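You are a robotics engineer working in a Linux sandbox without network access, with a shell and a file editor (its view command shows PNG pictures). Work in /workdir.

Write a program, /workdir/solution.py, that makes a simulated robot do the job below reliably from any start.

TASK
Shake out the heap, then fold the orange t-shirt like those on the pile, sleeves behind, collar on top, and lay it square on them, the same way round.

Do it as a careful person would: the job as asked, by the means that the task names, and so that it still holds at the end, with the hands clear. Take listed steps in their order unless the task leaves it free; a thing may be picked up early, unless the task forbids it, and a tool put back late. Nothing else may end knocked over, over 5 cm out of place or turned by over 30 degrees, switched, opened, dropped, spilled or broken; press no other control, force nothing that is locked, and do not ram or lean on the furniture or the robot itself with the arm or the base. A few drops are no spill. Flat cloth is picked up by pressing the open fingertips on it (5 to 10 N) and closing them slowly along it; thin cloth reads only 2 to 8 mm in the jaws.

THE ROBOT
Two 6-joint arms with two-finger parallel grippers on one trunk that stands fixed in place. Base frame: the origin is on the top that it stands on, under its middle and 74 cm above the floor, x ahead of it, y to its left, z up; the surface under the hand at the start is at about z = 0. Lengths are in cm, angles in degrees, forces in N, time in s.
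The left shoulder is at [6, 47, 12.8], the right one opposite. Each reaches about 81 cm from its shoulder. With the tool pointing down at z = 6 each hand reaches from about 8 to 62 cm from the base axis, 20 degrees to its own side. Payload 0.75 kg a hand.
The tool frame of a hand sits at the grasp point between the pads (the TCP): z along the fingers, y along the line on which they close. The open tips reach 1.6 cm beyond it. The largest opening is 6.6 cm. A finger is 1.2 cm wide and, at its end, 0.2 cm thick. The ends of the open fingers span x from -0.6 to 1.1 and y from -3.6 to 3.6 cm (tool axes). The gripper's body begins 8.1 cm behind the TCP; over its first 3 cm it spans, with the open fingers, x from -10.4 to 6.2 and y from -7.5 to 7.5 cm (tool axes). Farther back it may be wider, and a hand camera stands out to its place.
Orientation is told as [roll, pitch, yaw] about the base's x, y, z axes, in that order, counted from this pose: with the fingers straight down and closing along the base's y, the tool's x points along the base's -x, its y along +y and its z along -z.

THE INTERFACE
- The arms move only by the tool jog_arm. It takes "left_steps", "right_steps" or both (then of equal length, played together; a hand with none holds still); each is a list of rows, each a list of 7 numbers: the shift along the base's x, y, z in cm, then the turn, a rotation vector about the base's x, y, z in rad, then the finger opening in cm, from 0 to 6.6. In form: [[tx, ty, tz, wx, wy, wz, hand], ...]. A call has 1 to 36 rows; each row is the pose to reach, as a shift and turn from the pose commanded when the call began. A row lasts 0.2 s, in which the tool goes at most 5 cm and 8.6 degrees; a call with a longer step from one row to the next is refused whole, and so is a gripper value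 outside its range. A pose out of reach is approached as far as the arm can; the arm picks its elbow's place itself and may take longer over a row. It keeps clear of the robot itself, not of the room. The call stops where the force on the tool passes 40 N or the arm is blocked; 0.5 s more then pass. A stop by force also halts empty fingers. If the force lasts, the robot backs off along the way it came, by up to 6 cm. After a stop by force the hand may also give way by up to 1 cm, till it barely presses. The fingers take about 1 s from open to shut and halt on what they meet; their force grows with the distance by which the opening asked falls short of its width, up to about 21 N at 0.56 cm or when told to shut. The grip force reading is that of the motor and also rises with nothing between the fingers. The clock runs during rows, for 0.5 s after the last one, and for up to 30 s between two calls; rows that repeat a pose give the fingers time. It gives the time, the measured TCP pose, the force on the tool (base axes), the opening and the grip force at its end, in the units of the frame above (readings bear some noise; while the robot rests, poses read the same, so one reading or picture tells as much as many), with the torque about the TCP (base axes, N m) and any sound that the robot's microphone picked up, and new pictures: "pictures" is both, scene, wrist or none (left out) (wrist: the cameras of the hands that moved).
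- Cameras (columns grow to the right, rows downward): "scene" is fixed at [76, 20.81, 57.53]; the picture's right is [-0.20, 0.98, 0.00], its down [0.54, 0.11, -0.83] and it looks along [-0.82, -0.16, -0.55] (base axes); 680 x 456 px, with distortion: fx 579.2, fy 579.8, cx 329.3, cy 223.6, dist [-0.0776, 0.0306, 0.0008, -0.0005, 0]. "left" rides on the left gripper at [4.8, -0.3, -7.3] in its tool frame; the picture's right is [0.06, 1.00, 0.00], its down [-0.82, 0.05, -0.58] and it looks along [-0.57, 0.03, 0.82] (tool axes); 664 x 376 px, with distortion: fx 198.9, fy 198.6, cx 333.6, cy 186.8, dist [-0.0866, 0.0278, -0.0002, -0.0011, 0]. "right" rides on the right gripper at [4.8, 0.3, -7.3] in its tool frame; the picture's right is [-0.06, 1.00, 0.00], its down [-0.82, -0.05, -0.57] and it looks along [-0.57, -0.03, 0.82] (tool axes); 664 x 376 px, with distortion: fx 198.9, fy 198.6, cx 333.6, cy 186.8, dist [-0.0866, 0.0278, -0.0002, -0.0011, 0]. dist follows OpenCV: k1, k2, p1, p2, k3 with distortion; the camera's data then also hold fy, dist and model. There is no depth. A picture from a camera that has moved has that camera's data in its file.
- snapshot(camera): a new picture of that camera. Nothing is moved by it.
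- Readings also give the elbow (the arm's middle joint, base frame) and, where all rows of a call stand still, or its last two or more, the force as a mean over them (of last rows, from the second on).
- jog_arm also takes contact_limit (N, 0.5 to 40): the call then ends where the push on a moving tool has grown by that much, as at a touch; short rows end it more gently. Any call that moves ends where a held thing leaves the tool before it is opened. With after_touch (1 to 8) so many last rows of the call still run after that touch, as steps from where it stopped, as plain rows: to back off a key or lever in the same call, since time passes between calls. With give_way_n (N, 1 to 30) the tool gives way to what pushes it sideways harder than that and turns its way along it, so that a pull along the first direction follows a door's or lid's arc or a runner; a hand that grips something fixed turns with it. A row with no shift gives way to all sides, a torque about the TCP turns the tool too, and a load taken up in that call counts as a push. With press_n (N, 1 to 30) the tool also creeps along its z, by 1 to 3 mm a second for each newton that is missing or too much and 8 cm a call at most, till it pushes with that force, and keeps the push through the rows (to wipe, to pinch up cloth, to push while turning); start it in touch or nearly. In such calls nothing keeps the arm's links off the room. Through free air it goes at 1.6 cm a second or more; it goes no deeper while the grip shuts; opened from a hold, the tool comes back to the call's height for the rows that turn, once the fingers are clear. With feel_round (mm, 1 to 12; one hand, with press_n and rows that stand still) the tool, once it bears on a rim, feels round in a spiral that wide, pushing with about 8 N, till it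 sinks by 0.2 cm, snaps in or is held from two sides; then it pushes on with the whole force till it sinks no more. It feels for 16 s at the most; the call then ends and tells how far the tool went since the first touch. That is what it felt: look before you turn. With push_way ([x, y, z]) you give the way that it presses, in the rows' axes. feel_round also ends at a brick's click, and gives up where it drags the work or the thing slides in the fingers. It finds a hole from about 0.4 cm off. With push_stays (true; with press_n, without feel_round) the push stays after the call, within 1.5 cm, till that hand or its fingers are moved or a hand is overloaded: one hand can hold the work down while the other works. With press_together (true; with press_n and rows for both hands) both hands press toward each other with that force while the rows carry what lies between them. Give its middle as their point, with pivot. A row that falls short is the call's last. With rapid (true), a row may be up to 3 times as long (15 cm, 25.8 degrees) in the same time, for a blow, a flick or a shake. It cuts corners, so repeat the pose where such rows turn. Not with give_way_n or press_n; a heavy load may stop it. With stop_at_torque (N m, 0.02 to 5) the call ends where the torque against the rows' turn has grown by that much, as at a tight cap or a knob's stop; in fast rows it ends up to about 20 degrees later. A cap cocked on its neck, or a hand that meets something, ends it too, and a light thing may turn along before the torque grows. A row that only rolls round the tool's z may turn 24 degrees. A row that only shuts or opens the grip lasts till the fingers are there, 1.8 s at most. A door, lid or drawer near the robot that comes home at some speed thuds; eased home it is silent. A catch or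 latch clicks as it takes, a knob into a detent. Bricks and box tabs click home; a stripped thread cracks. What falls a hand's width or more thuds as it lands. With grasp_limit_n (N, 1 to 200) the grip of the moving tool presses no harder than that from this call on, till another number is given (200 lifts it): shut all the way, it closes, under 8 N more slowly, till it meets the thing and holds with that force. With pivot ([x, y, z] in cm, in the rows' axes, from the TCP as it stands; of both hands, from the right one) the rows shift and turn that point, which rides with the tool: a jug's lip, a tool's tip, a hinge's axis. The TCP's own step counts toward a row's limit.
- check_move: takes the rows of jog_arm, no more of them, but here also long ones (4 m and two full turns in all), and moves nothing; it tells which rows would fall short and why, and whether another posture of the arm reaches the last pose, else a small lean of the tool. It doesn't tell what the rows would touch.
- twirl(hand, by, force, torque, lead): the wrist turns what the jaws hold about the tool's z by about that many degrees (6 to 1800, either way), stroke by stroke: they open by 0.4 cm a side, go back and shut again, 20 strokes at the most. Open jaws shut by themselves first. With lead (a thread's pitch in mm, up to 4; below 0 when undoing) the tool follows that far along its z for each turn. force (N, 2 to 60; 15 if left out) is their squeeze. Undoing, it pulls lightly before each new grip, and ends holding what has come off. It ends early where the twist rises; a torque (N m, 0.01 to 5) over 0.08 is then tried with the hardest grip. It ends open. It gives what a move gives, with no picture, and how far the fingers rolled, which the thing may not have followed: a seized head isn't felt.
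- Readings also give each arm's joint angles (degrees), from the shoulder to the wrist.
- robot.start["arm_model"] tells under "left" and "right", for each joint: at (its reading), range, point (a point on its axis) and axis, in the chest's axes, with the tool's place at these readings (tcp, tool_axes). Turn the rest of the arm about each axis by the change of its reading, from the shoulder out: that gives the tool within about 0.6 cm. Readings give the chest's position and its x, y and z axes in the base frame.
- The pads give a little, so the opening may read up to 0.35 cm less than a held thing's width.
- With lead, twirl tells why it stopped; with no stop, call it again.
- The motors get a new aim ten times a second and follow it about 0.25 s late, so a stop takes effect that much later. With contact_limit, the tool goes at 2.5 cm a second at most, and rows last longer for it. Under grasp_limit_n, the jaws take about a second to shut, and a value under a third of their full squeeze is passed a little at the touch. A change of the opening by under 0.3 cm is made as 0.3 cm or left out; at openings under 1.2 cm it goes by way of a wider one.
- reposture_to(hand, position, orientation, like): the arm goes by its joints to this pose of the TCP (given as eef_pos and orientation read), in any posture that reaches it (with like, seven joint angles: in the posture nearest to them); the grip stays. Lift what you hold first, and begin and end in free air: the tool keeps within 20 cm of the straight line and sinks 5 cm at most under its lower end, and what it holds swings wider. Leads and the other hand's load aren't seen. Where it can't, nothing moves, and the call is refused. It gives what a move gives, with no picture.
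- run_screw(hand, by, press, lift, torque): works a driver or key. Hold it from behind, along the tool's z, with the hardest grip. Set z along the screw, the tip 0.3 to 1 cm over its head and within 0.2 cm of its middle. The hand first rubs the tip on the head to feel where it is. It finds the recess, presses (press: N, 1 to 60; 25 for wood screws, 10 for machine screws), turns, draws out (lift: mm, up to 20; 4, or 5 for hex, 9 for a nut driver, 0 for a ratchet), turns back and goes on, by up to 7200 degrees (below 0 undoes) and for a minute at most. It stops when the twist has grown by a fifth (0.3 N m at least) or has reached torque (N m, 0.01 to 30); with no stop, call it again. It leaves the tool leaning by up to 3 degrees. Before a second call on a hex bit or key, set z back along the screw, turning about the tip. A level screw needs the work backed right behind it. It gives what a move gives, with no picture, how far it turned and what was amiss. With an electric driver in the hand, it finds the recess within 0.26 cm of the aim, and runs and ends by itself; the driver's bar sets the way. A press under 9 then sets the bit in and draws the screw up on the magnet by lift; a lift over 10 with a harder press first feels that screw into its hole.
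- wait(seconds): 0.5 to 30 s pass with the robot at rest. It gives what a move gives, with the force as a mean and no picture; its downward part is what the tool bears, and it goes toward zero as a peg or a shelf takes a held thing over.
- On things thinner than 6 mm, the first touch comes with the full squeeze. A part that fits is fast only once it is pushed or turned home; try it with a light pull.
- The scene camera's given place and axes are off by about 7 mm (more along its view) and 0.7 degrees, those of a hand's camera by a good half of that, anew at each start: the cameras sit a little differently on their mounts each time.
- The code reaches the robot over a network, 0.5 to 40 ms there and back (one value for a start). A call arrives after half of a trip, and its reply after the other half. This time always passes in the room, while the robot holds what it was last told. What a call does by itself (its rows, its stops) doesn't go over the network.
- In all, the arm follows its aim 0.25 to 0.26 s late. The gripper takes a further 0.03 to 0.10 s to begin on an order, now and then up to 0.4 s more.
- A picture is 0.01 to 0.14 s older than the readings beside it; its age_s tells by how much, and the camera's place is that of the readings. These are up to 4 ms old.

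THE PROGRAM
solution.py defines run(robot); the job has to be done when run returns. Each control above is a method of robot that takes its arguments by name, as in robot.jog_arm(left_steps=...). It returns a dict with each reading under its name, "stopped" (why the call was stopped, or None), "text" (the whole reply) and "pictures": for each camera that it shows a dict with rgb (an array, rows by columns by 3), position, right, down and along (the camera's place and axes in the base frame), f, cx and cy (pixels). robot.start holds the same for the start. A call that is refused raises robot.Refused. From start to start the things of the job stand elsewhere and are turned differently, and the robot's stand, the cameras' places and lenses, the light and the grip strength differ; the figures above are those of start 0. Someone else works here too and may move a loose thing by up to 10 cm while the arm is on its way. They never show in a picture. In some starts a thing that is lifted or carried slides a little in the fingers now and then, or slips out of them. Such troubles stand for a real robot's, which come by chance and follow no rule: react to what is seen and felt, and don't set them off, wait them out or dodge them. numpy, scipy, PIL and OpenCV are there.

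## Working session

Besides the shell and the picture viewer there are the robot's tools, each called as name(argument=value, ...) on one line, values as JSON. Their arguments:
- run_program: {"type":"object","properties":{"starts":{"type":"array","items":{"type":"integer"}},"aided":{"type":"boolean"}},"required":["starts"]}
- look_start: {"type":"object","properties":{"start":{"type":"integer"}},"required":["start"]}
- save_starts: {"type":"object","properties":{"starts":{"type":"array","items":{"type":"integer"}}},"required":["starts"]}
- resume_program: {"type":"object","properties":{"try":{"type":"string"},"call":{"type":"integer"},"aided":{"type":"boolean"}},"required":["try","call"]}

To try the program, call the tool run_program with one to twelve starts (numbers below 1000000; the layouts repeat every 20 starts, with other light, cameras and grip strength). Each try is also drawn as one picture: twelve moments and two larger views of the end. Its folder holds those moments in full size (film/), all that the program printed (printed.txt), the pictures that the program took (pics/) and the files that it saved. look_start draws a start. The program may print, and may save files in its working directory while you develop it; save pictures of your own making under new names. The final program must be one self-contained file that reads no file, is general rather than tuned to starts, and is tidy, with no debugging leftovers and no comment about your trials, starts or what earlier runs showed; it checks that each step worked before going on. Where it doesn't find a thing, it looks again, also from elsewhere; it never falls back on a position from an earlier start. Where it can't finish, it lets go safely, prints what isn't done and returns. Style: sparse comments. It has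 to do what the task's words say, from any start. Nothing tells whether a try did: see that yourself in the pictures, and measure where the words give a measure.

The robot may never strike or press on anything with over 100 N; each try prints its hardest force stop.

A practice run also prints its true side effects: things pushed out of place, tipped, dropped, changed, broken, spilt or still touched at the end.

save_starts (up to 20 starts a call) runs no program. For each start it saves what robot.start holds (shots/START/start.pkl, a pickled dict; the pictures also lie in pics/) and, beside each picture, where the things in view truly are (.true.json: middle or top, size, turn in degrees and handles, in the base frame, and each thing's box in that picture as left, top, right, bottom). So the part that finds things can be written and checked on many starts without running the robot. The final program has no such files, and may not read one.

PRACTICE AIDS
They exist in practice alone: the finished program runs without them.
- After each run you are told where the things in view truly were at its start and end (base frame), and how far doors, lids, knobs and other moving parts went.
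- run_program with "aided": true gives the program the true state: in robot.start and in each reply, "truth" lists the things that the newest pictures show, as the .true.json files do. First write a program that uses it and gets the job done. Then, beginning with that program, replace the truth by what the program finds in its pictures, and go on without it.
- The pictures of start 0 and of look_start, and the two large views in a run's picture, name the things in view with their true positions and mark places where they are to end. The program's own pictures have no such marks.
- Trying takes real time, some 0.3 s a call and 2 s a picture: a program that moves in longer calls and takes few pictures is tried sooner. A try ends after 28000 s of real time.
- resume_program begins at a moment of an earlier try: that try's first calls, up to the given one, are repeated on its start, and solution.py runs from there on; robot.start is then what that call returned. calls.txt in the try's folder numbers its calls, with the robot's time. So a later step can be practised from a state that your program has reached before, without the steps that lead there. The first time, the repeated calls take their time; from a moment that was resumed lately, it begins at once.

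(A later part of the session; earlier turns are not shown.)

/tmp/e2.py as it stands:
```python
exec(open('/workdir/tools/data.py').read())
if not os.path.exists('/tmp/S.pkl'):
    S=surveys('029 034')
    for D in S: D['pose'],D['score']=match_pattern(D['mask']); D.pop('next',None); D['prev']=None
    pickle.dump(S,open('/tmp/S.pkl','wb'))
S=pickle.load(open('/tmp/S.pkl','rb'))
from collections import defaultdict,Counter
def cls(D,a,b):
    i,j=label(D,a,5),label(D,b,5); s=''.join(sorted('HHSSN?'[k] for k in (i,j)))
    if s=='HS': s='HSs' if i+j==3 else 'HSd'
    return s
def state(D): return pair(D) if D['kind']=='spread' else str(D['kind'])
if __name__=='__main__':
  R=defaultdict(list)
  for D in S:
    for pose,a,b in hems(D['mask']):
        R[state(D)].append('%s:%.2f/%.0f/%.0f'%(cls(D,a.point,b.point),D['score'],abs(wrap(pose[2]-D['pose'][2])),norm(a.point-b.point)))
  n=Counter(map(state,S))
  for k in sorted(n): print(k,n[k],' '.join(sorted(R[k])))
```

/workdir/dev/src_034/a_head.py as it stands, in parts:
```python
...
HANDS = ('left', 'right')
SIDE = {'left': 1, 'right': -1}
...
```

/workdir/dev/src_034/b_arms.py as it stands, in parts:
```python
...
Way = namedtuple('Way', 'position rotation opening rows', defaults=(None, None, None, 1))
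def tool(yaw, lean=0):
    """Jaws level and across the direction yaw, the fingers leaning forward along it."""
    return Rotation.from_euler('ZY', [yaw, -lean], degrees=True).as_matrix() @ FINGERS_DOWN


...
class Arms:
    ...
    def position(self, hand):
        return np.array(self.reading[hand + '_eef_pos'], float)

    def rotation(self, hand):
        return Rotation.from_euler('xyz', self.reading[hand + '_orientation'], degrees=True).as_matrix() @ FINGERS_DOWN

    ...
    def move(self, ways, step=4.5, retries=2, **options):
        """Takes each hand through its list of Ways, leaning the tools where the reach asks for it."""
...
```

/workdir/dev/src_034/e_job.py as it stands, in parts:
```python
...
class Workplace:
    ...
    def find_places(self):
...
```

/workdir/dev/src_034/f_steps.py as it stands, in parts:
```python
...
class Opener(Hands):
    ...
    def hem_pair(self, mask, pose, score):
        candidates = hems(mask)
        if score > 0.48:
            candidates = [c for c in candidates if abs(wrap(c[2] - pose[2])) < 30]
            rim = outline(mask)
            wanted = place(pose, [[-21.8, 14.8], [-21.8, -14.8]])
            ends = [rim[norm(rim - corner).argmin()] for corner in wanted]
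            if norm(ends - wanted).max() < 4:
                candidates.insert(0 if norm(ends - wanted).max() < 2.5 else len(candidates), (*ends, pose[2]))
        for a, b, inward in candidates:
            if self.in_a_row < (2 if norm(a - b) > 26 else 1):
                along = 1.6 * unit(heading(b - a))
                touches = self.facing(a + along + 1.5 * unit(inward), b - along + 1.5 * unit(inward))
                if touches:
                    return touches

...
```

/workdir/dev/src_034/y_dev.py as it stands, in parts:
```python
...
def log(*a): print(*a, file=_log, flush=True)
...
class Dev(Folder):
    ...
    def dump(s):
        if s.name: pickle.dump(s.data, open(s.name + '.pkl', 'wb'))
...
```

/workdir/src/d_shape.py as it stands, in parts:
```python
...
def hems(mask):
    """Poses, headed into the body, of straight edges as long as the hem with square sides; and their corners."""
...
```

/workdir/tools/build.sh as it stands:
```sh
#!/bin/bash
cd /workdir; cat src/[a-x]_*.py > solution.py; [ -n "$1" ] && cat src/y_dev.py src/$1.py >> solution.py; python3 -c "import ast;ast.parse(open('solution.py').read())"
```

View /workdir/v/a.png

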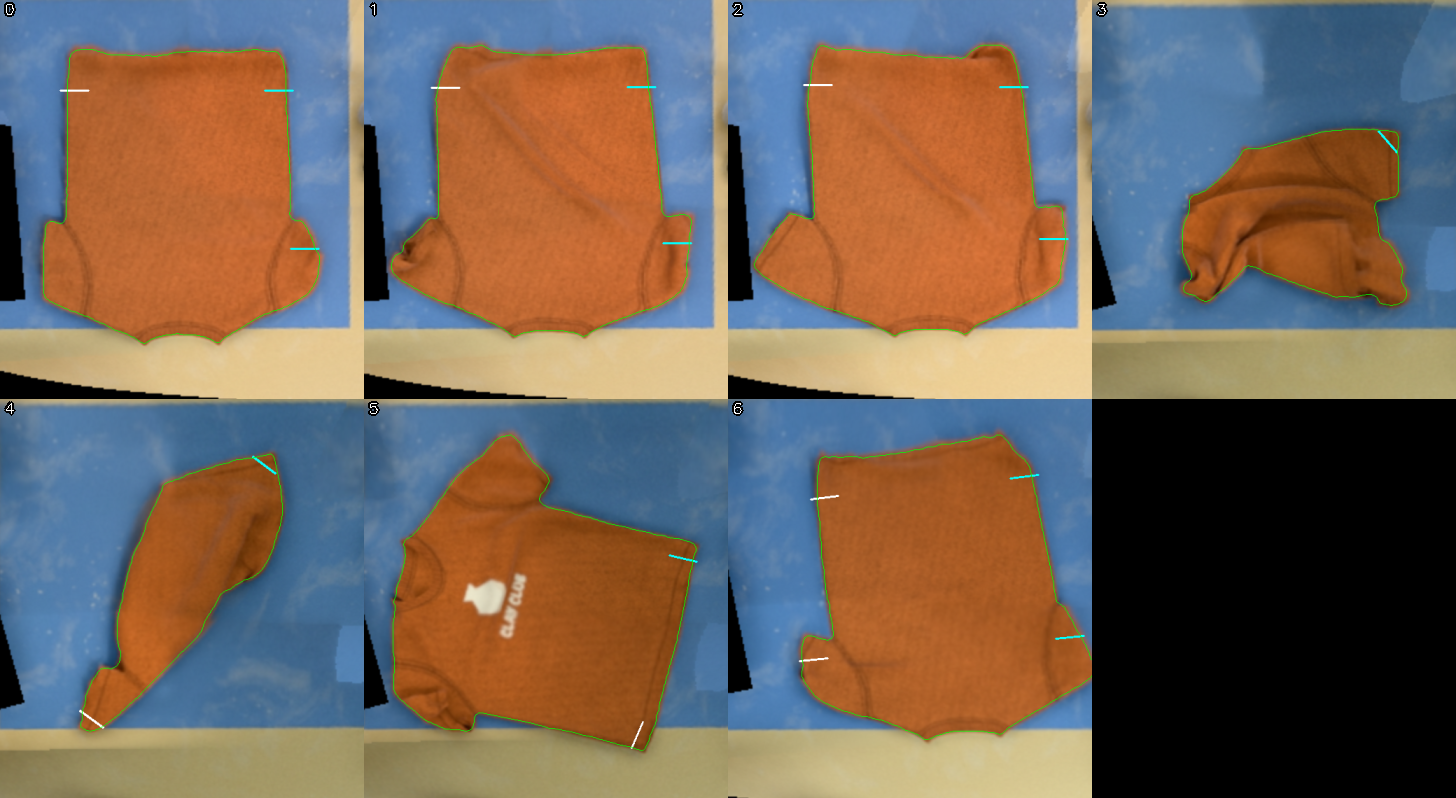

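```bash
cd /workdir
cp /tmp/e3.py /tmp/e2.py dev/; cat > src/z3.py <<'E'
def run(robot):
    job = Dev(robot); job.find_places(); out = []
    y = job.mat[1]
    P = [(20,14,0,0,30),(45,14,0,0,24),(35,14,-90,0,22),(35,14,-90,30,22),(50,13,-70,30,20),(22,14,-60,10,20),(24,20,-130,20,22),(40,20,-150,0,22),(45,15,-30,30,20),(30,20,30,0,22),(32,14,-86,50,40),(30,14,0,0,32)]
    for x,dy,yaw,lean,z in P:
        try: r = job.arms.move({h: [Way((x, y+dy*SIDE[h], z), tool(yaw*SIDE[h], lean), 6.6)] for h in HANDS}, pictures='wrist')
        except Trouble as e: log(e); continue
        for h in HANDS: out.append((h, r['pictures'][h], r[h+'_joint angles'], job.arms.position(h), job.arms.rotation(h)))
    pickle.dump((job.mat, out, robot.start['arm_model']), open('cal.pkl', 'wb'))
E
sed -i 's/candidates = hems(mask)/candidates = []/' src/f_steps.py; tools/build.sh z3
```

```text
(no output)
```

run_program(starts=[16,5,19,10])

```text
start 16: the program ran to its end; ended at 38 s after 20 calls; force stops 0; side effects: none; picture: runs/035_start16/film.png
truly, at the start (base frame, cm): orange t-shirt middle [29.5, -2.0, 3.2], its own corners (two of the hem, then the upper outer ends) [[22.5, -2.2, 0.2], [28.6, -2.1, 0.2], [32.5, -11.6, 0.1], [23.8, 6.0, 0.5]], the middle of its top edge [37.9, -1.8, 0.3], 19% lying open; folded orange t-shirt middle [31.9, 29.7, 3.1], turned -75.0 degrees; folded orange t-shirt middle [32.2, 29.5, 1.0], turned -78.0 degrees; nozzle cap middle [30.2, -38.8, 1.0], turned -90.0 degrees; trailer nozzle middle [35.0, -38.8, 1.7], turned -90.0 degrees; trailer lid middle [40.8, -38.8, 1.3], turned -90.0 degrees; slip trailer bottle middle [48.5, -38.8, 4.2], turned -90.0 degrees
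truly, at the end (base frame, cm): orange t-shirt middle [29.5, -2.0, 3.2], its own corners (two of the hem, then the upper outer ends) [[22.5, -2.2, 0.2], [28.6, -2.1, 0.2], [32.5, -11.6, 0.1], [23.8, 6.0, 0.5]], the middle of its top edge [37.9, -1.8, 0.3], 19% lying open; nozzle cap middle [30.2, -38.8, 1.0], turned -90.0 degrees; folded orange t-shirt middle [31.9, 29.7, 3.1], turned -75.0 degrees; trailer nozzle middle [35.0, -38.8, 1.7], turned -90.0 degrees; folded orange t-shirt middle [32.2, 29.5, 1.0], turned -78.0 degrees; trailer lid middle [40.8, -38.8, 1.3], turned -90.0 degrees; slip trailer bottle middle [48.5, -38.8, 4.2], turned -90.0 degrees

start 5: the program ran to its end; ended at 39 s after 20 calls; force stops 0; side effects: none; picture: runs/035_start5/film.png
truly, at the start (base frame, cm): orange t-shirt middle [29.2, 5.8, 3.2], its own corners (two of the hem, then the upper outer ends) [[28.3, 2.5, 0.1], [27.0, 8.3, 0.2], [27.1, 17.8, 0.1], [34.4, 1.2, 0.1]], the middle of its top edge [28.2, 7.5, 5.5], 19% lying open; folded orange t-shirt middle [32.6, 45.7, 3.1], turned -79.0 degrees; folded orange t-shirt middle [32.8, 45.5, 1.0], turned -81.0 degrees; nozzle cap middle [30.2, -28.8, 1.0], turned -90.0 degrees; trailer nozzle middle [35.0, -28.8, 1.7], turned -90.0 degrees; trailer lid middle [40.8, -28.8, 1.3], turned -90.0 degrees; slip trailer bottle middle [48.5, -28.8, 4.2], turned -90.0 degrees; shirt basket middle [61.8, 43.5, 3.0], turned -91.0 degrees
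truly, at the end (base frame, cm): orange t-shirt middle [29.2, 5.8, 3.2], its own corners (two of the hem, then the upper outer ends) [[28.3, 2.5, 0.1], [27.0, 8.3, 0.2], [27.1, 17.8, 0.1], [34.4, 1.2, 0.1]], the middle of its top edge [28.2, 7.5, 5.5], 19% lying open; nozzle cap middle [30.2, -28.8, 1.0], turned -90.0 degrees; trailer nozzle middle [35.0, -28.8, 1.7], turned -90.0 degrees; trailer lid middle [40.8, -28.8, 1.3], turned -90.0 degrees; slip trailer bottle middle [48.5, -28.8, 4.2], turned -90.0 degrees; folded orange t-shirt middle [32.6, 45.7, 3.1], turned -79.0 degrees; folded orange t-shirt middle [32.8, 45.5, 1.0], turned -81.0 degrees

start 19: the program ran to its end; ended at 39 s after 20 calls; force stops 0; side effects: none; picture: runs/035_start19/film.png
truly, at the start (base frame, cm): orange t-shirt middle [29.5, -2.0, 3.2], its own corners (two of the hem, then the upper outer ends) [[22.5, -2.2, 0.2], [28.6, -2.1, 0.2], [32.5, -11.6, 0.1], [23.8, 6.0, 0.5]], the middle of its top edge [37.9, -1.8, 0.3], 19% lying open; nozzle cap middle [30.2, -38.8, 1.0], turned -90.0 degrees; trailer nozzle middle [35.0, -38.8, 1.7], turned -90.0 degrees; folded orange t-shirt middle [33.4, 38.6, 3.1], turned -90.0 degrees; trailer lid middle [40.8, -38.8, 1.3], turned -90.0 degrees; folded orange t-shirt middle [33.3, 37.7, 1.0], turned -92.0 degrees; slip trailer bottle middle [48.5, -38.8, 4.2], turned -90.0 degrees; shirt basket middle [63.0, 36.2, 3.0], turned -82.0 degrees
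truly, at the end (base frame, cm): orange t-shirt middle [29.5, -2.0, 3.2], its own corners (two of the hem, then the upper outer ends) [[22.5, -2.2, 0.2], [28.6, -2.1, 0.2], [32.5, -11.6, 0.1], [23.8, 6.0, 0.5]], the middle of its top edge [37.9, -1.8, 0.3], 19% lying open; nozzle cap middle [30.2, -38.8, 1.0], turned -90.0 degrees; trailer nozzle middle [35.0, -38.8, 1.7], turned -90.0 degrees; trailer lid middle [40.8, -38.8, 1.3], turned -90.0 degrees; slip trailer bottle middle [48.5, -38.8, 4.2], turned -90.0 degrees; folded orange t-shirt middle [33.4, 38.6, 3.1], turned -90.0 degrees; folded orange t-shirt middle [33.3, 37.7, 1.0], turned -92.0 degrees

start 10: the program ran to its end; ended at 38 s after 19 calls; force stops 0; side effects: none; picture: runs/035_start10/film.png
truly, at the start (base frame, cm): orange t-shirt middle [29.2, -4.2, 3.2], its own corners (two of the hem, then the upper outer ends) [[28.3, -7.5, 0.1], [27.0, -1.7, 0.2], [27.1, 7.8, 0.1], [34.4, -8.8, 0.1]], the middle of its top edge [28.2, -2.5, 5.5], 19% lying open; nozzle cap middle [30.2, -38.8, 1.0], turned -90.0 degrees; trailer nozzle middle [35.0, -38.8, 1.7], turned -90.0 degrees; trailer lid middle [40.8, -38.8, 1.3], turned -90.0 degrees; folded orange t-shirt middle [34.6, 35.4, 3.1], turned -83.0 degrees; folded orange t-shirt middle [34.8, 35.0, 1.0], turned -86.0 degrees; slip trailer bottle middle [48.5, -38.8, 4.2], turned -90.0 degrees
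truly, at the end (base frame, cm): orange t-shirt middle [29.2, -4.2, 3.2], its own corners (two of the hem, then the upper outer ends) [[28.3, -7.5, 0.1], [27.0, -1.7, 0.2], [27.1, 7.8, 0.1], [34.4, -8.8, 0.1]], the middle of its top edge [28.2, -2.5, 5.5], 19% lying open; nozzle cap middle [30.2, -38.8, 1.0], turned -90.0 degrees; trailer nozzle middle [35.0, -38.8, 1.7], turned -90.0 degrees; trailer lid middle [40.8, -38.8, 1.3], turned -90.0 degrees; slip trailer bottle middle [48.5, -38.8, 4.2], turned -90.0 degrees; folded orange t-shirt middle [34.6, 35.4, 3.1], turned -83.0 degrees; folded orange t-shirt middle [34.8, 35.0, 1.0], turned -86.0 degrees
```

```bash
cd /workdir && ls && ls src tools dev && wc -l src/* && cat src/a_head.py src/b_arms.py
```

```text
dev
pics
runs
shots
solution.py
src
start0
tools
v
dev:
com.py
e1.py
e10.py
e11.py
e12.py
e13.py
e14.py
e15.py
e2.py
e3.py
e4.py
e5.py
e6.py
e7.py
e8.py
e9.py
eyes.py
lib0.py
src_034
vis.py

src:
a_head.py
b_arms.py
c_eyes.py
d_shape.py
e_job.py
f_steps.py
g_fold.py
y_dev.py
z1.py
z2.py
z3.py

tools:
build.sh
cal1.py
col.py
data.py
fake.py
fit1.py
grid.py
kin.py
last.sh
mont.py
orth.py
pics.py
seq.py
   70 src/a_head.py
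  144 src/b_arms.py
  242 src/c_eyes.py
   87 src/d_shape.py
  267 src/e_job.py
  119 src/f_steps.py
  178 src/g_fold.py
   85 src/y_dev.py
    7 src/z1.py
    5 src/z2.py
    9 src/z3.py
 1213 total
"""Shakes out the orange t-shirt, folds it and lays it on the pile of folded ones."""
import re
from collections import namedtuple
from contextlib import suppress
from itertools import permutations

import cv2
import numpy as np
from scipy.spatial import cKDTree
from scipy.spatial.transform import Rotation

HANDS = ('left', 'right')
SIDE = {'left': 1, 'right': -1}
OTHER = {'left': 'right', 'right': 'left'}
UP = np.array([0.0, 0.0, 1.0])
LAST_START = 1800  # s on the robot's clock; no new attempt is begun later


class Trouble(Exception):
    """A step did not work; the job goes on from a new look."""


class Lost(Trouble):
    """No part of the shirt lies free on the table."""


# ---------------------------------------------------------------- geometry

def unit(degrees):
    return np.array([np.cos(np.radians(degrees)), np.sin(np.radians(degrees))])


def heading(d):
    return np.degrees(np.arctan2(d[1], d[0]))


def wrap(degrees, period=360):
    return (degrees + period / 2) % period - period / 2


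def norm(v):
    return np.linalg.norm(v, axis=-1)


def at(xy, z):
    return np.array([xy[0], xy[1], z], float)


def place(pose, points):
    """From (along, across) of a pose (x, y, heading) to the base frame."""
    points = np.asarray(points, float)
    return pose[:2] + points[..., :1] * unit(pose[2]) + points[..., 1:] * unit(pose[2] + 90)


def within(pose, xy):
    d = np.asarray(xy, float) - pose[:2]
    return np.stack([d @ unit(pose[2]), d @ unit(pose[2] + 90)], -1)


def rectangle(pose, length, width):
    return place(pose, np.array([[-1, -1], [1, -1], [1, 1], [-1, 1]]) * [length / 2, width / 2])


def resample(polygon, gap):
    p = np.r_[polygon, polygon[:1]]
    s = np.r_[0, np.cumsum(norm(np.diff(p, axis=0)))]
    t = np.arange(0, s[-1], gap)
    return np.c_[np.interp(t, s, p[:, 0]), np.interp(t, s, p[:, 1])]


# ---------------------------------------------------------------- arms

SHOULDER = {h: np.array([6, 47 * SIDE[h], 12.8]) for h in HANDS}
UPPER_ARM, FOREARM, WRIST, LONGEST = 30.59, 30.0, 19.97, 76.0
FINGERS_DOWN = np.diag([-1.0, 1.0, -1.0])
GRIPPER_BODY = np.array([[x, y, z] for x, y in ((-10.4, -3.5), (-10.4, 3.5), (6.2, -3.5), (6.2, 3.5),
                                                (-3, -7.5), (-3, 7.5), (3, -7.5), (3, 7.5)) for z in (-8.1, -12)])
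TILTS = Rotation.from_rotvec([[0, 0, 0]] + [[*(np.radians(m) * unit(a)), 0] for m in range(2, 102, 2)
                                            for a in range(0, 360, 15)]).as_matrix()
Way = namedtuple('Way', 'position rotation opening rows', defaults=(None, None, None, 1))


def tool(yaw, lean=0):
    """Jaws level and across the direction yaw, the fingers leaning forward along it."""
    return Rotation.from_euler('ZY', [yaw, -lean], degrees=True).as_matrix() @ FINGERS_DOWN


def azimuth(hand, p):
    return heading(np.asarray(p)[:2] - SHOULDER[hand][:2])


def can_take(hand, p, R, margin=0.0, partner=None):
    """Which of the rotations R the arm can take at p, keeping to its side of a partner hand."""
    w = p - WRIST * R[:, :, 2] - SHOULDER[hand]
    reach, swing = norm(w), np.arctan2(w[:, 1], w[:, 0])
    bend = np.arccos(np.clip((reach ** 2 - UPPER_ARM ** 2 - FOREARM ** 2) / (2 * UPPER_ARM * FOREARM), -1, 1))
    rise = np.arctan2(norm(w[:, :2]), w[:, 2]) - np.arctan2(FOREARM * np.sin(bend), UPPER_ARM + FOREARM * np.cos(bend))
    along = np.c_[np.sin(rise + bend) * np.cos(swing), np.sin(rise + bend) * np.sin(swing), np.cos(rise + bend)]
    across = np.c_[-np.sin(swing), np.cos(swing), 0 * swing]
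    M = np.stack([np.cross(across, along), across, along], 1) @ R
    twist, pitch, roll = np.degrees([np.arctan2(M[:, 1, 2], M[:, 0, 2]), np.arccos(np.clip(M[:, 2, 2], -1, 1)),
                                     np.arctan2(M[:, 2, 1], -M[:, 2, 0])])
    good = (reach < 59.5 - 0.8 * margin) & (np.degrees(swing) * SIDE[hand] > margin - 75)
    good &= (np.degrees(rise) < 77) & (np.degrees(bend) < 158) & (np.abs(twist) < 100)
    good &= (pitch > 13) & (pitch < 120 - 2 * margin) & (np.abs(roll) < 165 - 10 * margin)
    if partner is not None:
        gap = (partner - p) * [1, 1, 0]
        good &= (gap @ R @ GRIPPER_BODY.T).max(1) < norm(gap) * (norm(gap) / 2 - 0.5 - 0.5 * min(margin, 1))
    return good


def nearest_rotation(hand, p, R, partner=None):
    """R, leant as little as lets the arm reach p with room to spare; more is spared up high."""
    spare = np.clip((p[2] - 8) / 8, 0, 2.6)
    if can_take(hand, p, R[None], spare, partner)[0]:
        return R
    tilted = R @ TILTS
    for margin in (spare, spare / 2, 0):
        good = can_take(hand, p, tilted, margin, partner)
        if good.any():
            return tilted[good.argmax()]
    raise Trouble('a pose is out of reach')


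def turn_between(A, B):
    return Rotation.from_matrix(B @ A.T).as_rotvec()


def blend(a, b, share):
    turn = Rotation.from_rotvec(turn_between(a.rotation, b.rotation) * share).as_matrix()
    return Way(a.position + (b.position - a.position) * share, turn @ a.rotation,
               a.opening + (b.opening - a.opening) * share)


def subdivide(stages, step, turn):
    """Rows of at most this step and turn through stages that each hold a Way for every moving hand."""
    rows = stages[:1]
    for a, b in zip(stages, stages[1:]):
        n = max(max(norm(b[h].position - a[h].position) / step, b[h].rows,
                    np.degrees(norm(turn_between(a[h].rotation, b[h].rotation))) / turn) for h in b)
        n = int(np.ceil(n - 1e-6))
        rows += [{h: blend(a[h], b[h], i / n) for h in b} for i in range(1, n + 1)]
    return rows


class Arms:
    def __init__(self, robot):
        self.robot, self.reading = robot, robot.start
        self.opening = {h: min(6.6, self.width(h)) if self.width(h) > 2.4 else 0.0 for h in HANDS}

    def position(self, hand):
        return np.array(self.reading[hand + '_eef_pos'], float)

    def rotation(self, hand):
        return Rotation.from_euler('xyz', self.reading[hand + '_orientation'], degrees=True).as_matrix() @ FINGERS_DOWN

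    def width(self, hand):
        return self.reading[hand + '_gripper_width']

    def now(self, hands):
        return {h: Way(self.position(h), self.rotation(h), self.opening[h]) for h in hands}

    def plan(self, ways, step, turn):
        stages = [self.now(ways)]
        for k in range(max(map(len, ways.values()))):
            stage = {}
            for h, way in ways.items():
                goal = way[k] if k < len(way) else Way()
                stage[h] = Way(*(old if new is None else new for old, new in zip(stages[-1][h], goal)))
                stage[h] = stage[h]._replace(position=np.array(stage[h].position, float))
            stages.append(stage)
        rows = subdivide(stages, step, turn - 0.4)
        for row in rows[1:]:
            for h, w in row.items():
                partner = row[OTHER[h]].position if len(row) == 2 else None
                if norm(w.position - stages[0][h].position) > 0.01:
                    row[h] = w._replace(rotation=nearest_rotation(h, w.position, w.rotation, partner))
        return subdivide(rows, step, turn)[1:]

    def move(self, ways, step=4.5, retries=2, **options):
        """Takes each hand through its list of Ways, leaning the tools where the reach asks for it."""
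        rows = self.plan(ways, step, 25 if options.get('rapid') else 8.4)
        start = self.now(ways)
        while rows:
            part, rows = rows[:36], rows[36:]
            steps = {h + '_steps': [[*map(float, r[h].position - start[h].position),
                                     *map(float, turn_between(start[h].rotation, r[h].rotation)),
                                     float(np.clip(r[h].opening, 0, 6.6))] for r in part] for h in ways}
            try:
                self.reading = self.robot.jog_arm(**steps, **options)
            except self.robot.Refused as refusal:
                raise Trouble(str(refusal))
            start = part[-1]
            self.opening.update({h: start[h].opening for h in ways})
            if self.reading['stopped']:
                raise Trouble(self.reading['stopped'])
            short = re.search(r'out of reach.*?row (\d+)', self.reading['text'])
            if short:
                rest = part[int(short.group(1)):] + rows
                if rest and retries:
                    return self.move({h: [r[h] for r in rest[len(rest) > 1:]] for h in ways}, step, retries - 1, **options)
                if rest:
                    raise Trouble('a pose is out of reach')
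        return self.reading

    def shift(self, shifts, **options):
        return self.move({h: [Way(self.position(h) + d)] for h, d in shifts.items()}, **options)

    def reposture(self, hand, position):
        """Frees an arm that its rows no longer move, by way of its joints."""
        with suppress(self.robot.Refused):
            self.reading = self.robot.reposture_to(hand=hand, position=list(map(float, position)), orientation=[0, 0, 0])
```

```bash
cd /workdir && cat src/c_eyes.py src/d_shape.py
```

```text
# ---------------------------------------------------------------- cameras

def square(n):
    return np.ones((n, n), np.uint8)


def grow(mask, kernel):
    return cv2.dilate(mask.astype(np.uint8), kernel) > 0


def shrink(mask, kernel):
    return cv2.erode(mask.astype(np.uint8), kernel) > 0


def large_parts(mask, least):
    _, labels, stats, _ = cv2.connectedComponentsWithStats(mask.astype(np.uint8))
    return (stats[:, cv2.CC_STAT_AREA] > least)[labels] & mask


class View:
    """A picture with its colour classes and a camera pose that can be corrected."""

    def __init__(self, picture, doubt=2.5):
        self.doubt = np.repeat([np.radians(doubt), 0.5], 3)
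        self.rgb = np.ascontiguousarray(picture['rgb'])
        axes = np.array([picture['right'], picture['down'], picture['along']], float).T
        self.told = np.array(picture['position'], float), Rotation.from_matrix(axes).as_matrix()
        self.correct(np.zeros(6))
        self.K = np.array([[picture['f'], 0, picture['cx']], [0, picture.get('fy', picture['f']), picture['cy']], [0, 0, 1.0]])
        self.dist = np.array(picture.get('dist', [0] * 5), float)
        colour = cv2.GaussianBlur(self.rgb.astype(np.float32), (0, 0), 0.7)
        hue, sat, val = cv2.split(cv2.cvtColor(colour, cv2.COLOR_RGB2HSV))
        dark = (val < 40) | ((val < 75) & (sat < 0.35))
        blue = (hue > 198) & (hue < 232) & (sat > 0.22) & ~dark
        table = (hue > 33) & (hue < 62) & (sat > 0.2) & (sat < 0.62) & (val > 70)
        self.orange = (hue > 10) & (hue < 31.5) & (sat > 0.52) & ~dark
        self.white = (sat < 0.3) & (val > 130) & ((hue < 100) | (sat < 0.12))
        grey = dark | (((val < 56) | ((sat < 0.66) & (val < 72)) | ((sat < 0.4) & (val < 125))) & ~blue & ~table)
        self.clear = ~grow(large_parts(grow(shrink(grey, square(3)), square(3)), 1500), square(13))
        blueness = (colour[..., 2] + 2) / (colour[..., 0] + colour[..., 2] + 4)
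        self.rim = self.mat_rim(large_parts(blue, 400), table, self.orange | dark, blueness)

    def correct(self, error):
        self.p = self.told[0] + error[3:]
        self.R = Rotation.from_rotvec(error[:3]).as_matrix() @ self.told[1]

    def mat_rim(self, mat, table, other, tone):
        """Rays, in the camera's axes, to the border between the mat and the table."""
        near = grow(mat, square(11))
        if (near & table).sum() < 50:
            return np.zeros((0, 3))
        level = (np.median(tone[mat]) + np.median(tone[near & table])) / 2
        inner = (tone > level) & near
        edge = inner & ~shrink(inner, square(3)) & ~grow(other, square(7))
        edge &= grow(shrink(mat, square(3)), square(7)) & grow(shrink(table, square(3)), square(7))
        v, u = np.nonzero(edge)
        if len(u) < 20:
            return np.zeros((0, 3))
        pick = np.linspace(0, len(u) - 1, min(len(u), 300)).astype(int)
        u, v = u[pick], v[pick]
        slope = np.stack([g[v, u] for g in np.gradient(tone)[::-1]], 1)
        offset = slope * ((level - tone[v, u]) / (norm(slope) ** 2 + 1e-6))[:, None]
        pixels = np.c_[u, v] + np.clip(offset, -1.5, 1.5)
        xy = cv2.undistortPointsIter(pixels.reshape(-1, 1, 2), self.K, self.dist, None, None, (3, 30, 1e-6))
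        rays = np.c_[xy.reshape(-1, 2), np.ones(len(u))]
        return rays / norm(rays)[:, None]

    def project(self, points):
        q = (points - self.p) @ self.R
        depth = np.maximum(q[..., 2], 1e-3)
        x, y = q[..., 0] / depth, q[..., 1] / depth
        r2 = np.minimum(x * x + y * y, 25)
        k1, k2, p1, p2, k3 = self.dist
        radial = 1 + r2 * (k1 + r2 * (k2 + r2 * k3))
        u = self.K[0, 0] * (x * radial + 2 * p1 * x * y + p2 * (r2 + 2 * x * x)) + self.K[0, 2]
        v = self.K[1, 1] * (y * radial + p1 * (r2 + 2 * y * y) + 2 * p2 * x * y) + self.K[1, 2]
        return np.clip(u, -1e4, 1e4).astype(np.float32), np.clip(v, -1e4, 1e4).astype(np.float32)


def rim_error(view, mat):
    """Angle from each rim ray to the nearest side of the mat (x, y, heading, length, width)."""
    corners = np.c_[rectangle(mat, *mat[3:]), np.zeros(4)] - view.p
    normals = np.cross(np.roll(corners, -1, 0), corners)
    return (view.rim @ view.R.T @ (normals / norm(normals)[:, None]).T).min(1)


def calibrate(views, mat=None):
    """Corrects the cameras' poses by the mat's rim; a mat that isn't given is found as well."""
    known = mat is not None
    if not known:
        rim = []
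        for view in views:
            rays = view.rim @ view.R.T
            rays = rays[rays[:, 2] < -0.4]
            rim.append((view.p - rays * (view.p[2] / rays[:, 2:]))[:, :2])
        rim = np.concatenate(rim)
        if len(rim) < 200:
            raise Trouble('the mat is not in view')
        low, high = np.percentile(rim, [4, 96], 0)
        mat = np.r_[(low + high) / 2, 0, high - low]
    prior = np.r_[np.full(5, 1e10 if known else 1e-2), np.concatenate([view.doubt for view in views]) ** -2.0]
    first = np.r_[mat, np.zeros(6 * len(views))]
    x = first.copy()

    def error(view, y):
        view.correct(y[5:])
        return rim_error(view, y[:5])

    for scale in [0.06] * 4 + [0.02] * 4 + [0.006] * 3 + [0.002] * 3:
        H, g = np.diag(prior), prior * (x - first)
        for i, view in enumerate(views):
            k = np.r_[0:5, 5 + 6 * i:11 + 6 * i]
            r = error(view, x[k])
            J = np.array([error(view, x[k] + d) - r for d in np.eye(11) * 1e-5]).T * 1e5
            weight = 0.2 / min(scale, 0.006) ** 2 / (1 + (r / scale) ** 2) ** 2
            H[np.ix_(k, k)] += J.T @ (J * weight[:, None])
            g[k] += J.T @ (weight * r)
        x -= np.linalg.solve(H, g)
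    for view, found in zip(views, x[5:].reshape(-1, 6)):
        view.correct(found)
    return x[:5]


# ---------------------------------------------------------------- the table from above

CELL = 0.2
GX, GY = np.meshgrid(np.arange(72, -2, -CELL), np.arange(62, -44, -CELL), indexing='ij')
Block = namedtuple('Block', 'pose length width height')


def to_xy(cells):
    return np.array([GX[0, 0], GY[0, 0]]) - np.asarray(cells, float)[..., ::-1] * CELL


def to_cells(xy):
    return ((np.array([GX[0, 0], GY[0, 0]]) - xy) / CELL)[..., ::-1]


def disc(radius):
    n = 2 * round(radius / CELL) + 1
    return cv2.getStructuringElement(cv2.MORPH_ELLIPSE, (n, n))


def filled(polygon):
    mask = np.zeros(GX.shape, np.uint8)
    cv2.fillPoly(mask, [np.round(to_cells(polygon) * 8).astype(np.int32)], 1, shift=3)
    return mask > 0


def area(mask):
    return mask.sum() * CELL ** 2


def points(mask):
    return np.c_[GX[mask], GY[mask]]


def outline(mask, gap=0.5):
    """Counter-clockwise points round the largest part of a mask."""
    contour = max(cv2.findContours(mask.astype(np.uint8), cv2.RETR_EXTERNAL, cv2.CHAIN_APPROX_NONE)[0], key=len)
    xy = to_xy(contour[:, 0])
    return resample(np.mean([np.roll(xy, k, 0) for k in range(-2, 3)], 0), gap)


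def parts(mask):
    """The larger parts of a mask with their holes filled, largest first."""
    contours = cv2.findContours(mask.astype(np.uint8), cv2.RETR_EXTERNAL, cv2.CHAIN_APPROX_NONE)[0]
    found = [filled(to_xy(c[:, 0])) for c in contours if cv2.contourArea(c) * CELL ** 2 > 50]
    return sorted(found, key=area, reverse=True)


def warp(view, z):
    layers = np.dstack([view.orange, view.white, view.clear]).astype(np.float32)
    return cv2.remap(layers, *view.project(np.dstack([GX, GY, np.full_like(GX, z)])), cv2.INTER_LINEAR)


def hidden_by(view, pile, z):
    foot = rectangle(pile.pose, pile.length + 2.5, pile.width + 3)
    top = view.p[:2] + (foot - view.p[:2]) * (view.p[2] - z) / (view.p[2] - pile.height)
    return filled(cv2.convexHull(np.r_[foot, top].astype(np.float32))[:, 0])


def from_above(views, z, pile=None):
    """The orange things on the plane z and the white print, from the steepest views."""
    total, shares = np.zeros(GX.shape), np.zeros(GX.shape + (2,))
    for view in views:
        layers = warp(view, z)
        seen = layers[..., 2] > 0.99
        if pile:
            seen &= ~hidden_by(view, pile, z)
        height = view.p[2] - z
        steep = height ** 2 / (height ** 2 + (GX - view.p[0]) ** 2 + (GY - view.p[1]) ** 2)
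        inside = cv2.distanceTransform(seen.astype(np.uint8), cv2.DIST_L2, 3)
        weight = np.minimum(inside / 10, 1) * steep ** 6 / height ** 2
        total += weight
        shares += layers[..., :2] * weight[..., None]
    orange, white = np.moveaxis(shares, 2, 0) / np.maximum(total, 1e-15)
    cloth = grow(shrink(orange > 0.5, disc(0.3)), disc(0.3))
    cloth |= (orange + white > 0.5) & shrink(grow(cloth, disc(4)), disc(4))
    cloth = shrink(grow(cloth, disc(0.3)), disc(0.3))
    return parts(cloth), white > 0.4


def block_round(mask, angle, height):
    """The least rectangle round a mask, headed as near to the given angle as can be."""
    centre, sides, found = cv2.minAreaRect(outline(mask).astype(np.float32))
    turned = angle + wrap(found - angle, 90)
    length, width = sides if abs(wrap(turned - found, 180)) < 45 else sides[::-1]
    return Block(np.r_[centre, wrap(turned)], length, width, height)


def fill_of(mask, block):
    return area(mask) / (block.length * block.width)


def pile_in(views, height):
    """The pile, if in view: the orange rectangle with a print on it. The print lies away from the collar."""
    things, white = from_above(views, height)
    found = []
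    for thing in things:
        for core in parts(shrink(thing, disc(4))):
            top = thing & grow(core, disc(5.5))
            mark = white & shrink(top, disc(0.6))
            if area(mark) > 8 and area(top) < 680:
                block = block_round(top, heading(points(top).mean(0) - points(mark).mean(0)), height)
                found.append((fill_of(top, block), block))
    fill, pile = max(found, key=lambda f: f[0], default=(0, None))
    return pile if fill > 0.78 else None


def print_height(views, pile):
    """The height at which two views see the pile's print at the same place."""
    top = filled(rectangle(pile.pose, pile.length - 3, pile.width - 5))
    marks = [(warp(view, pile.height)[..., 1] > 0.4) & top for view in views]
    if min(map(area, marks)) < 8:
        return pile.height
    spots = [points(mark).mean(0) for mark in marks]
    slopes = [(view.p[:2] - spot) / (view.p[2] - pile.height) for view, spot in zip(views, spots)]
    d = slopes[0] - slopes[1]
    return pile.height + np.clip((spots[1] - spots[0]) @ d / (d @ d), -3, 3)


# ---------------------------------------------------------------- the shirt's shape

# Neck, collar, shoulder, cuff (two corners), armpit and hem, as (toward the collar, across).
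HALF_PATTERN = np.array([[21, 0], [21.8, 4.7], [16.3, 12.5], [10.5, 23], [3.8, 18.3], [4.8, 14.8], [-21.8, 14.8]])
# What must be covered before folding: the sleeves' ends and the hem's corners may be turned in.
HALF_CORE = np.array([[19, 0], [20, 4.7], [15.2, 11.5], [11, 14.5], [4, 13], [-16, 13], [-19.5, 9]])
PATTERN, CORE = (np.r_[half, half[:0:-1] * [1, -1]] for half in (HALF_PATTERN, HALF_CORE))


def match_pattern(mask):
    """The pose in which the flat shirt's outline best fits round the mask, and how well (1: wholly)."""
    coarse = cv2.resize(mask.astype(np.float32), None, fx=0.25, fy=0.25, interpolation=cv2.INTER_AREA)
    cell, r = 4 * CELL, 40
    best = (-np.inf, None)
    for angle in range(0, 360, 4):
        shape = np.zeros((2 * r + 1, 2 * r + 1), np.uint8)
        corners = r - place(np.array([0, 0, angle]), PATTERN)[:, ::-1] / cell
        cv2.fillPoly(shape, [np.round(corners * 8).astype(np.int32)], 255, cv2.LINE_AA, 3)
        shape = shape.astype(np.float32) / 255
        soft = cv2.GaussianBlur(shape, (0, 0), 1.5)
        edges = -cv2.Laplacian(soft, cv2.CV_32F)
        kernel = edges / (edges * shape).sum() + np.minimum(2 * soft, 1) * cell ** 2 / 500
        scores = cv2.filter2D(coarse, -1, kernel, borderType=cv2.BORDER_CONSTANT) - area(mask) / 500
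        _, score, _, where = cv2.minMaxLoc(scores)
        if score > best[0]:
            best = score, np.r_[to_xy(np.array(where) * 4 + 1.5), angle]
    score, pose = best
    model = resample(PATTERN, 0.25)
    normals = (np.roll(model, -1, 0) - np.roll(model, 1, 0))[:, ::-1] * [1, -1]
    normals /= norm(normals)[:, None]
    tree, seen = cKDTree(model), outline(mask, 1.0)
    for _ in range(6):
        q = within(pose, seen)
        distance, i = tree.query(q)
        n, weight = normals[i], 1 / (1 + (distance / 1.5) ** 2) ** 2
        J = np.c_[n, q[:, 0] * n[:, 1] - q[:, 1] * n[:, 0]]
        e = np.linalg.solve(J.T @ (J * weight[:, None]) + np.diag([0.5, 0.5, 50]), J.T @ (weight * ((q - model[i]) * n).sum(1)))
        pose = np.r_[place(pose, e[:2]), wrap(pose[2] + np.degrees(e[2]))]
    return pose, score


Tip = namedtuple('Tip', 'point inward angle')


def tips(mask):
    """The corners of a mask's outline, and plain points of its edges between them."""
    o = outline(mask)
    before, after = np.roll(o, 8, 0) - o, np.roll(o, -8, 0) - o
    angle = (heading(before.T) - heading(after.T)) % 360
    found, free = [], angle < 200
    for i in np.argsort(angle):
        if free[i]:
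            found.append(Tip(o[i], unit(heading(after[i]) + angle[i] / 2), angle[i]))
            free[(i + np.arange(-9, 10)) % len(o)] = False
    return found


def flaws(mask, pose):
    """The area that the flat shirt would cover and doesn't (the collar's counts more), and the area beyond it."""
    bare = within(pose, points(filled(place(pose, CORE)) & ~mask))
    missing = np.where((bare[:, 0] > 10) & (np.abs(bare[:, 1]) < 8), 4, 1).sum() * CELL ** 2
    return missing, area(mask & ~grow(filled(place(pose, PATTERN)), disc(2.5)))


def hems(mask):
    """Poses, headed into the body, of straight edges as long as the hem with square sides; and their corners."""
    found, rim = [tip for tip in tips(mask) if tip.angle < 130], outline(mask)
    for a, b in permutations(found, 2):
        length = norm(b.point - a.point)
        if 25 < length < 32:
            pose = np.r_[(a.point + b.point) / 2, heading(b.point - a.point) + 90]
            along, across = within(pose, rim).T
            edge, sides = (np.abs(across) < length / 2 - 4) & (along < 18), (along > 4) & (along < 17)
            if edge.any() and sides.any() and along.min() > -2.5 and np.abs(along[edge]).max() < 3.2 \
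                    and np.abs(np.abs(across[sides]) - length / 2 - 0.7).max() < 2.7:
                yield pose, a, b


def extent(mask, pose, axis, where):
    """The least and the greatest reach of a mask along one axis of a pose, at a place on the other axis."""
    q = within(pose, points(mask))
    line = q[np.abs(q[:, 1 - axis] - where) < 0.8, axis]
    if not len(line):
        raise Trouble('the shirt does not lie as it should')
    return np.percentile(line, [0.5, 99.5])
```

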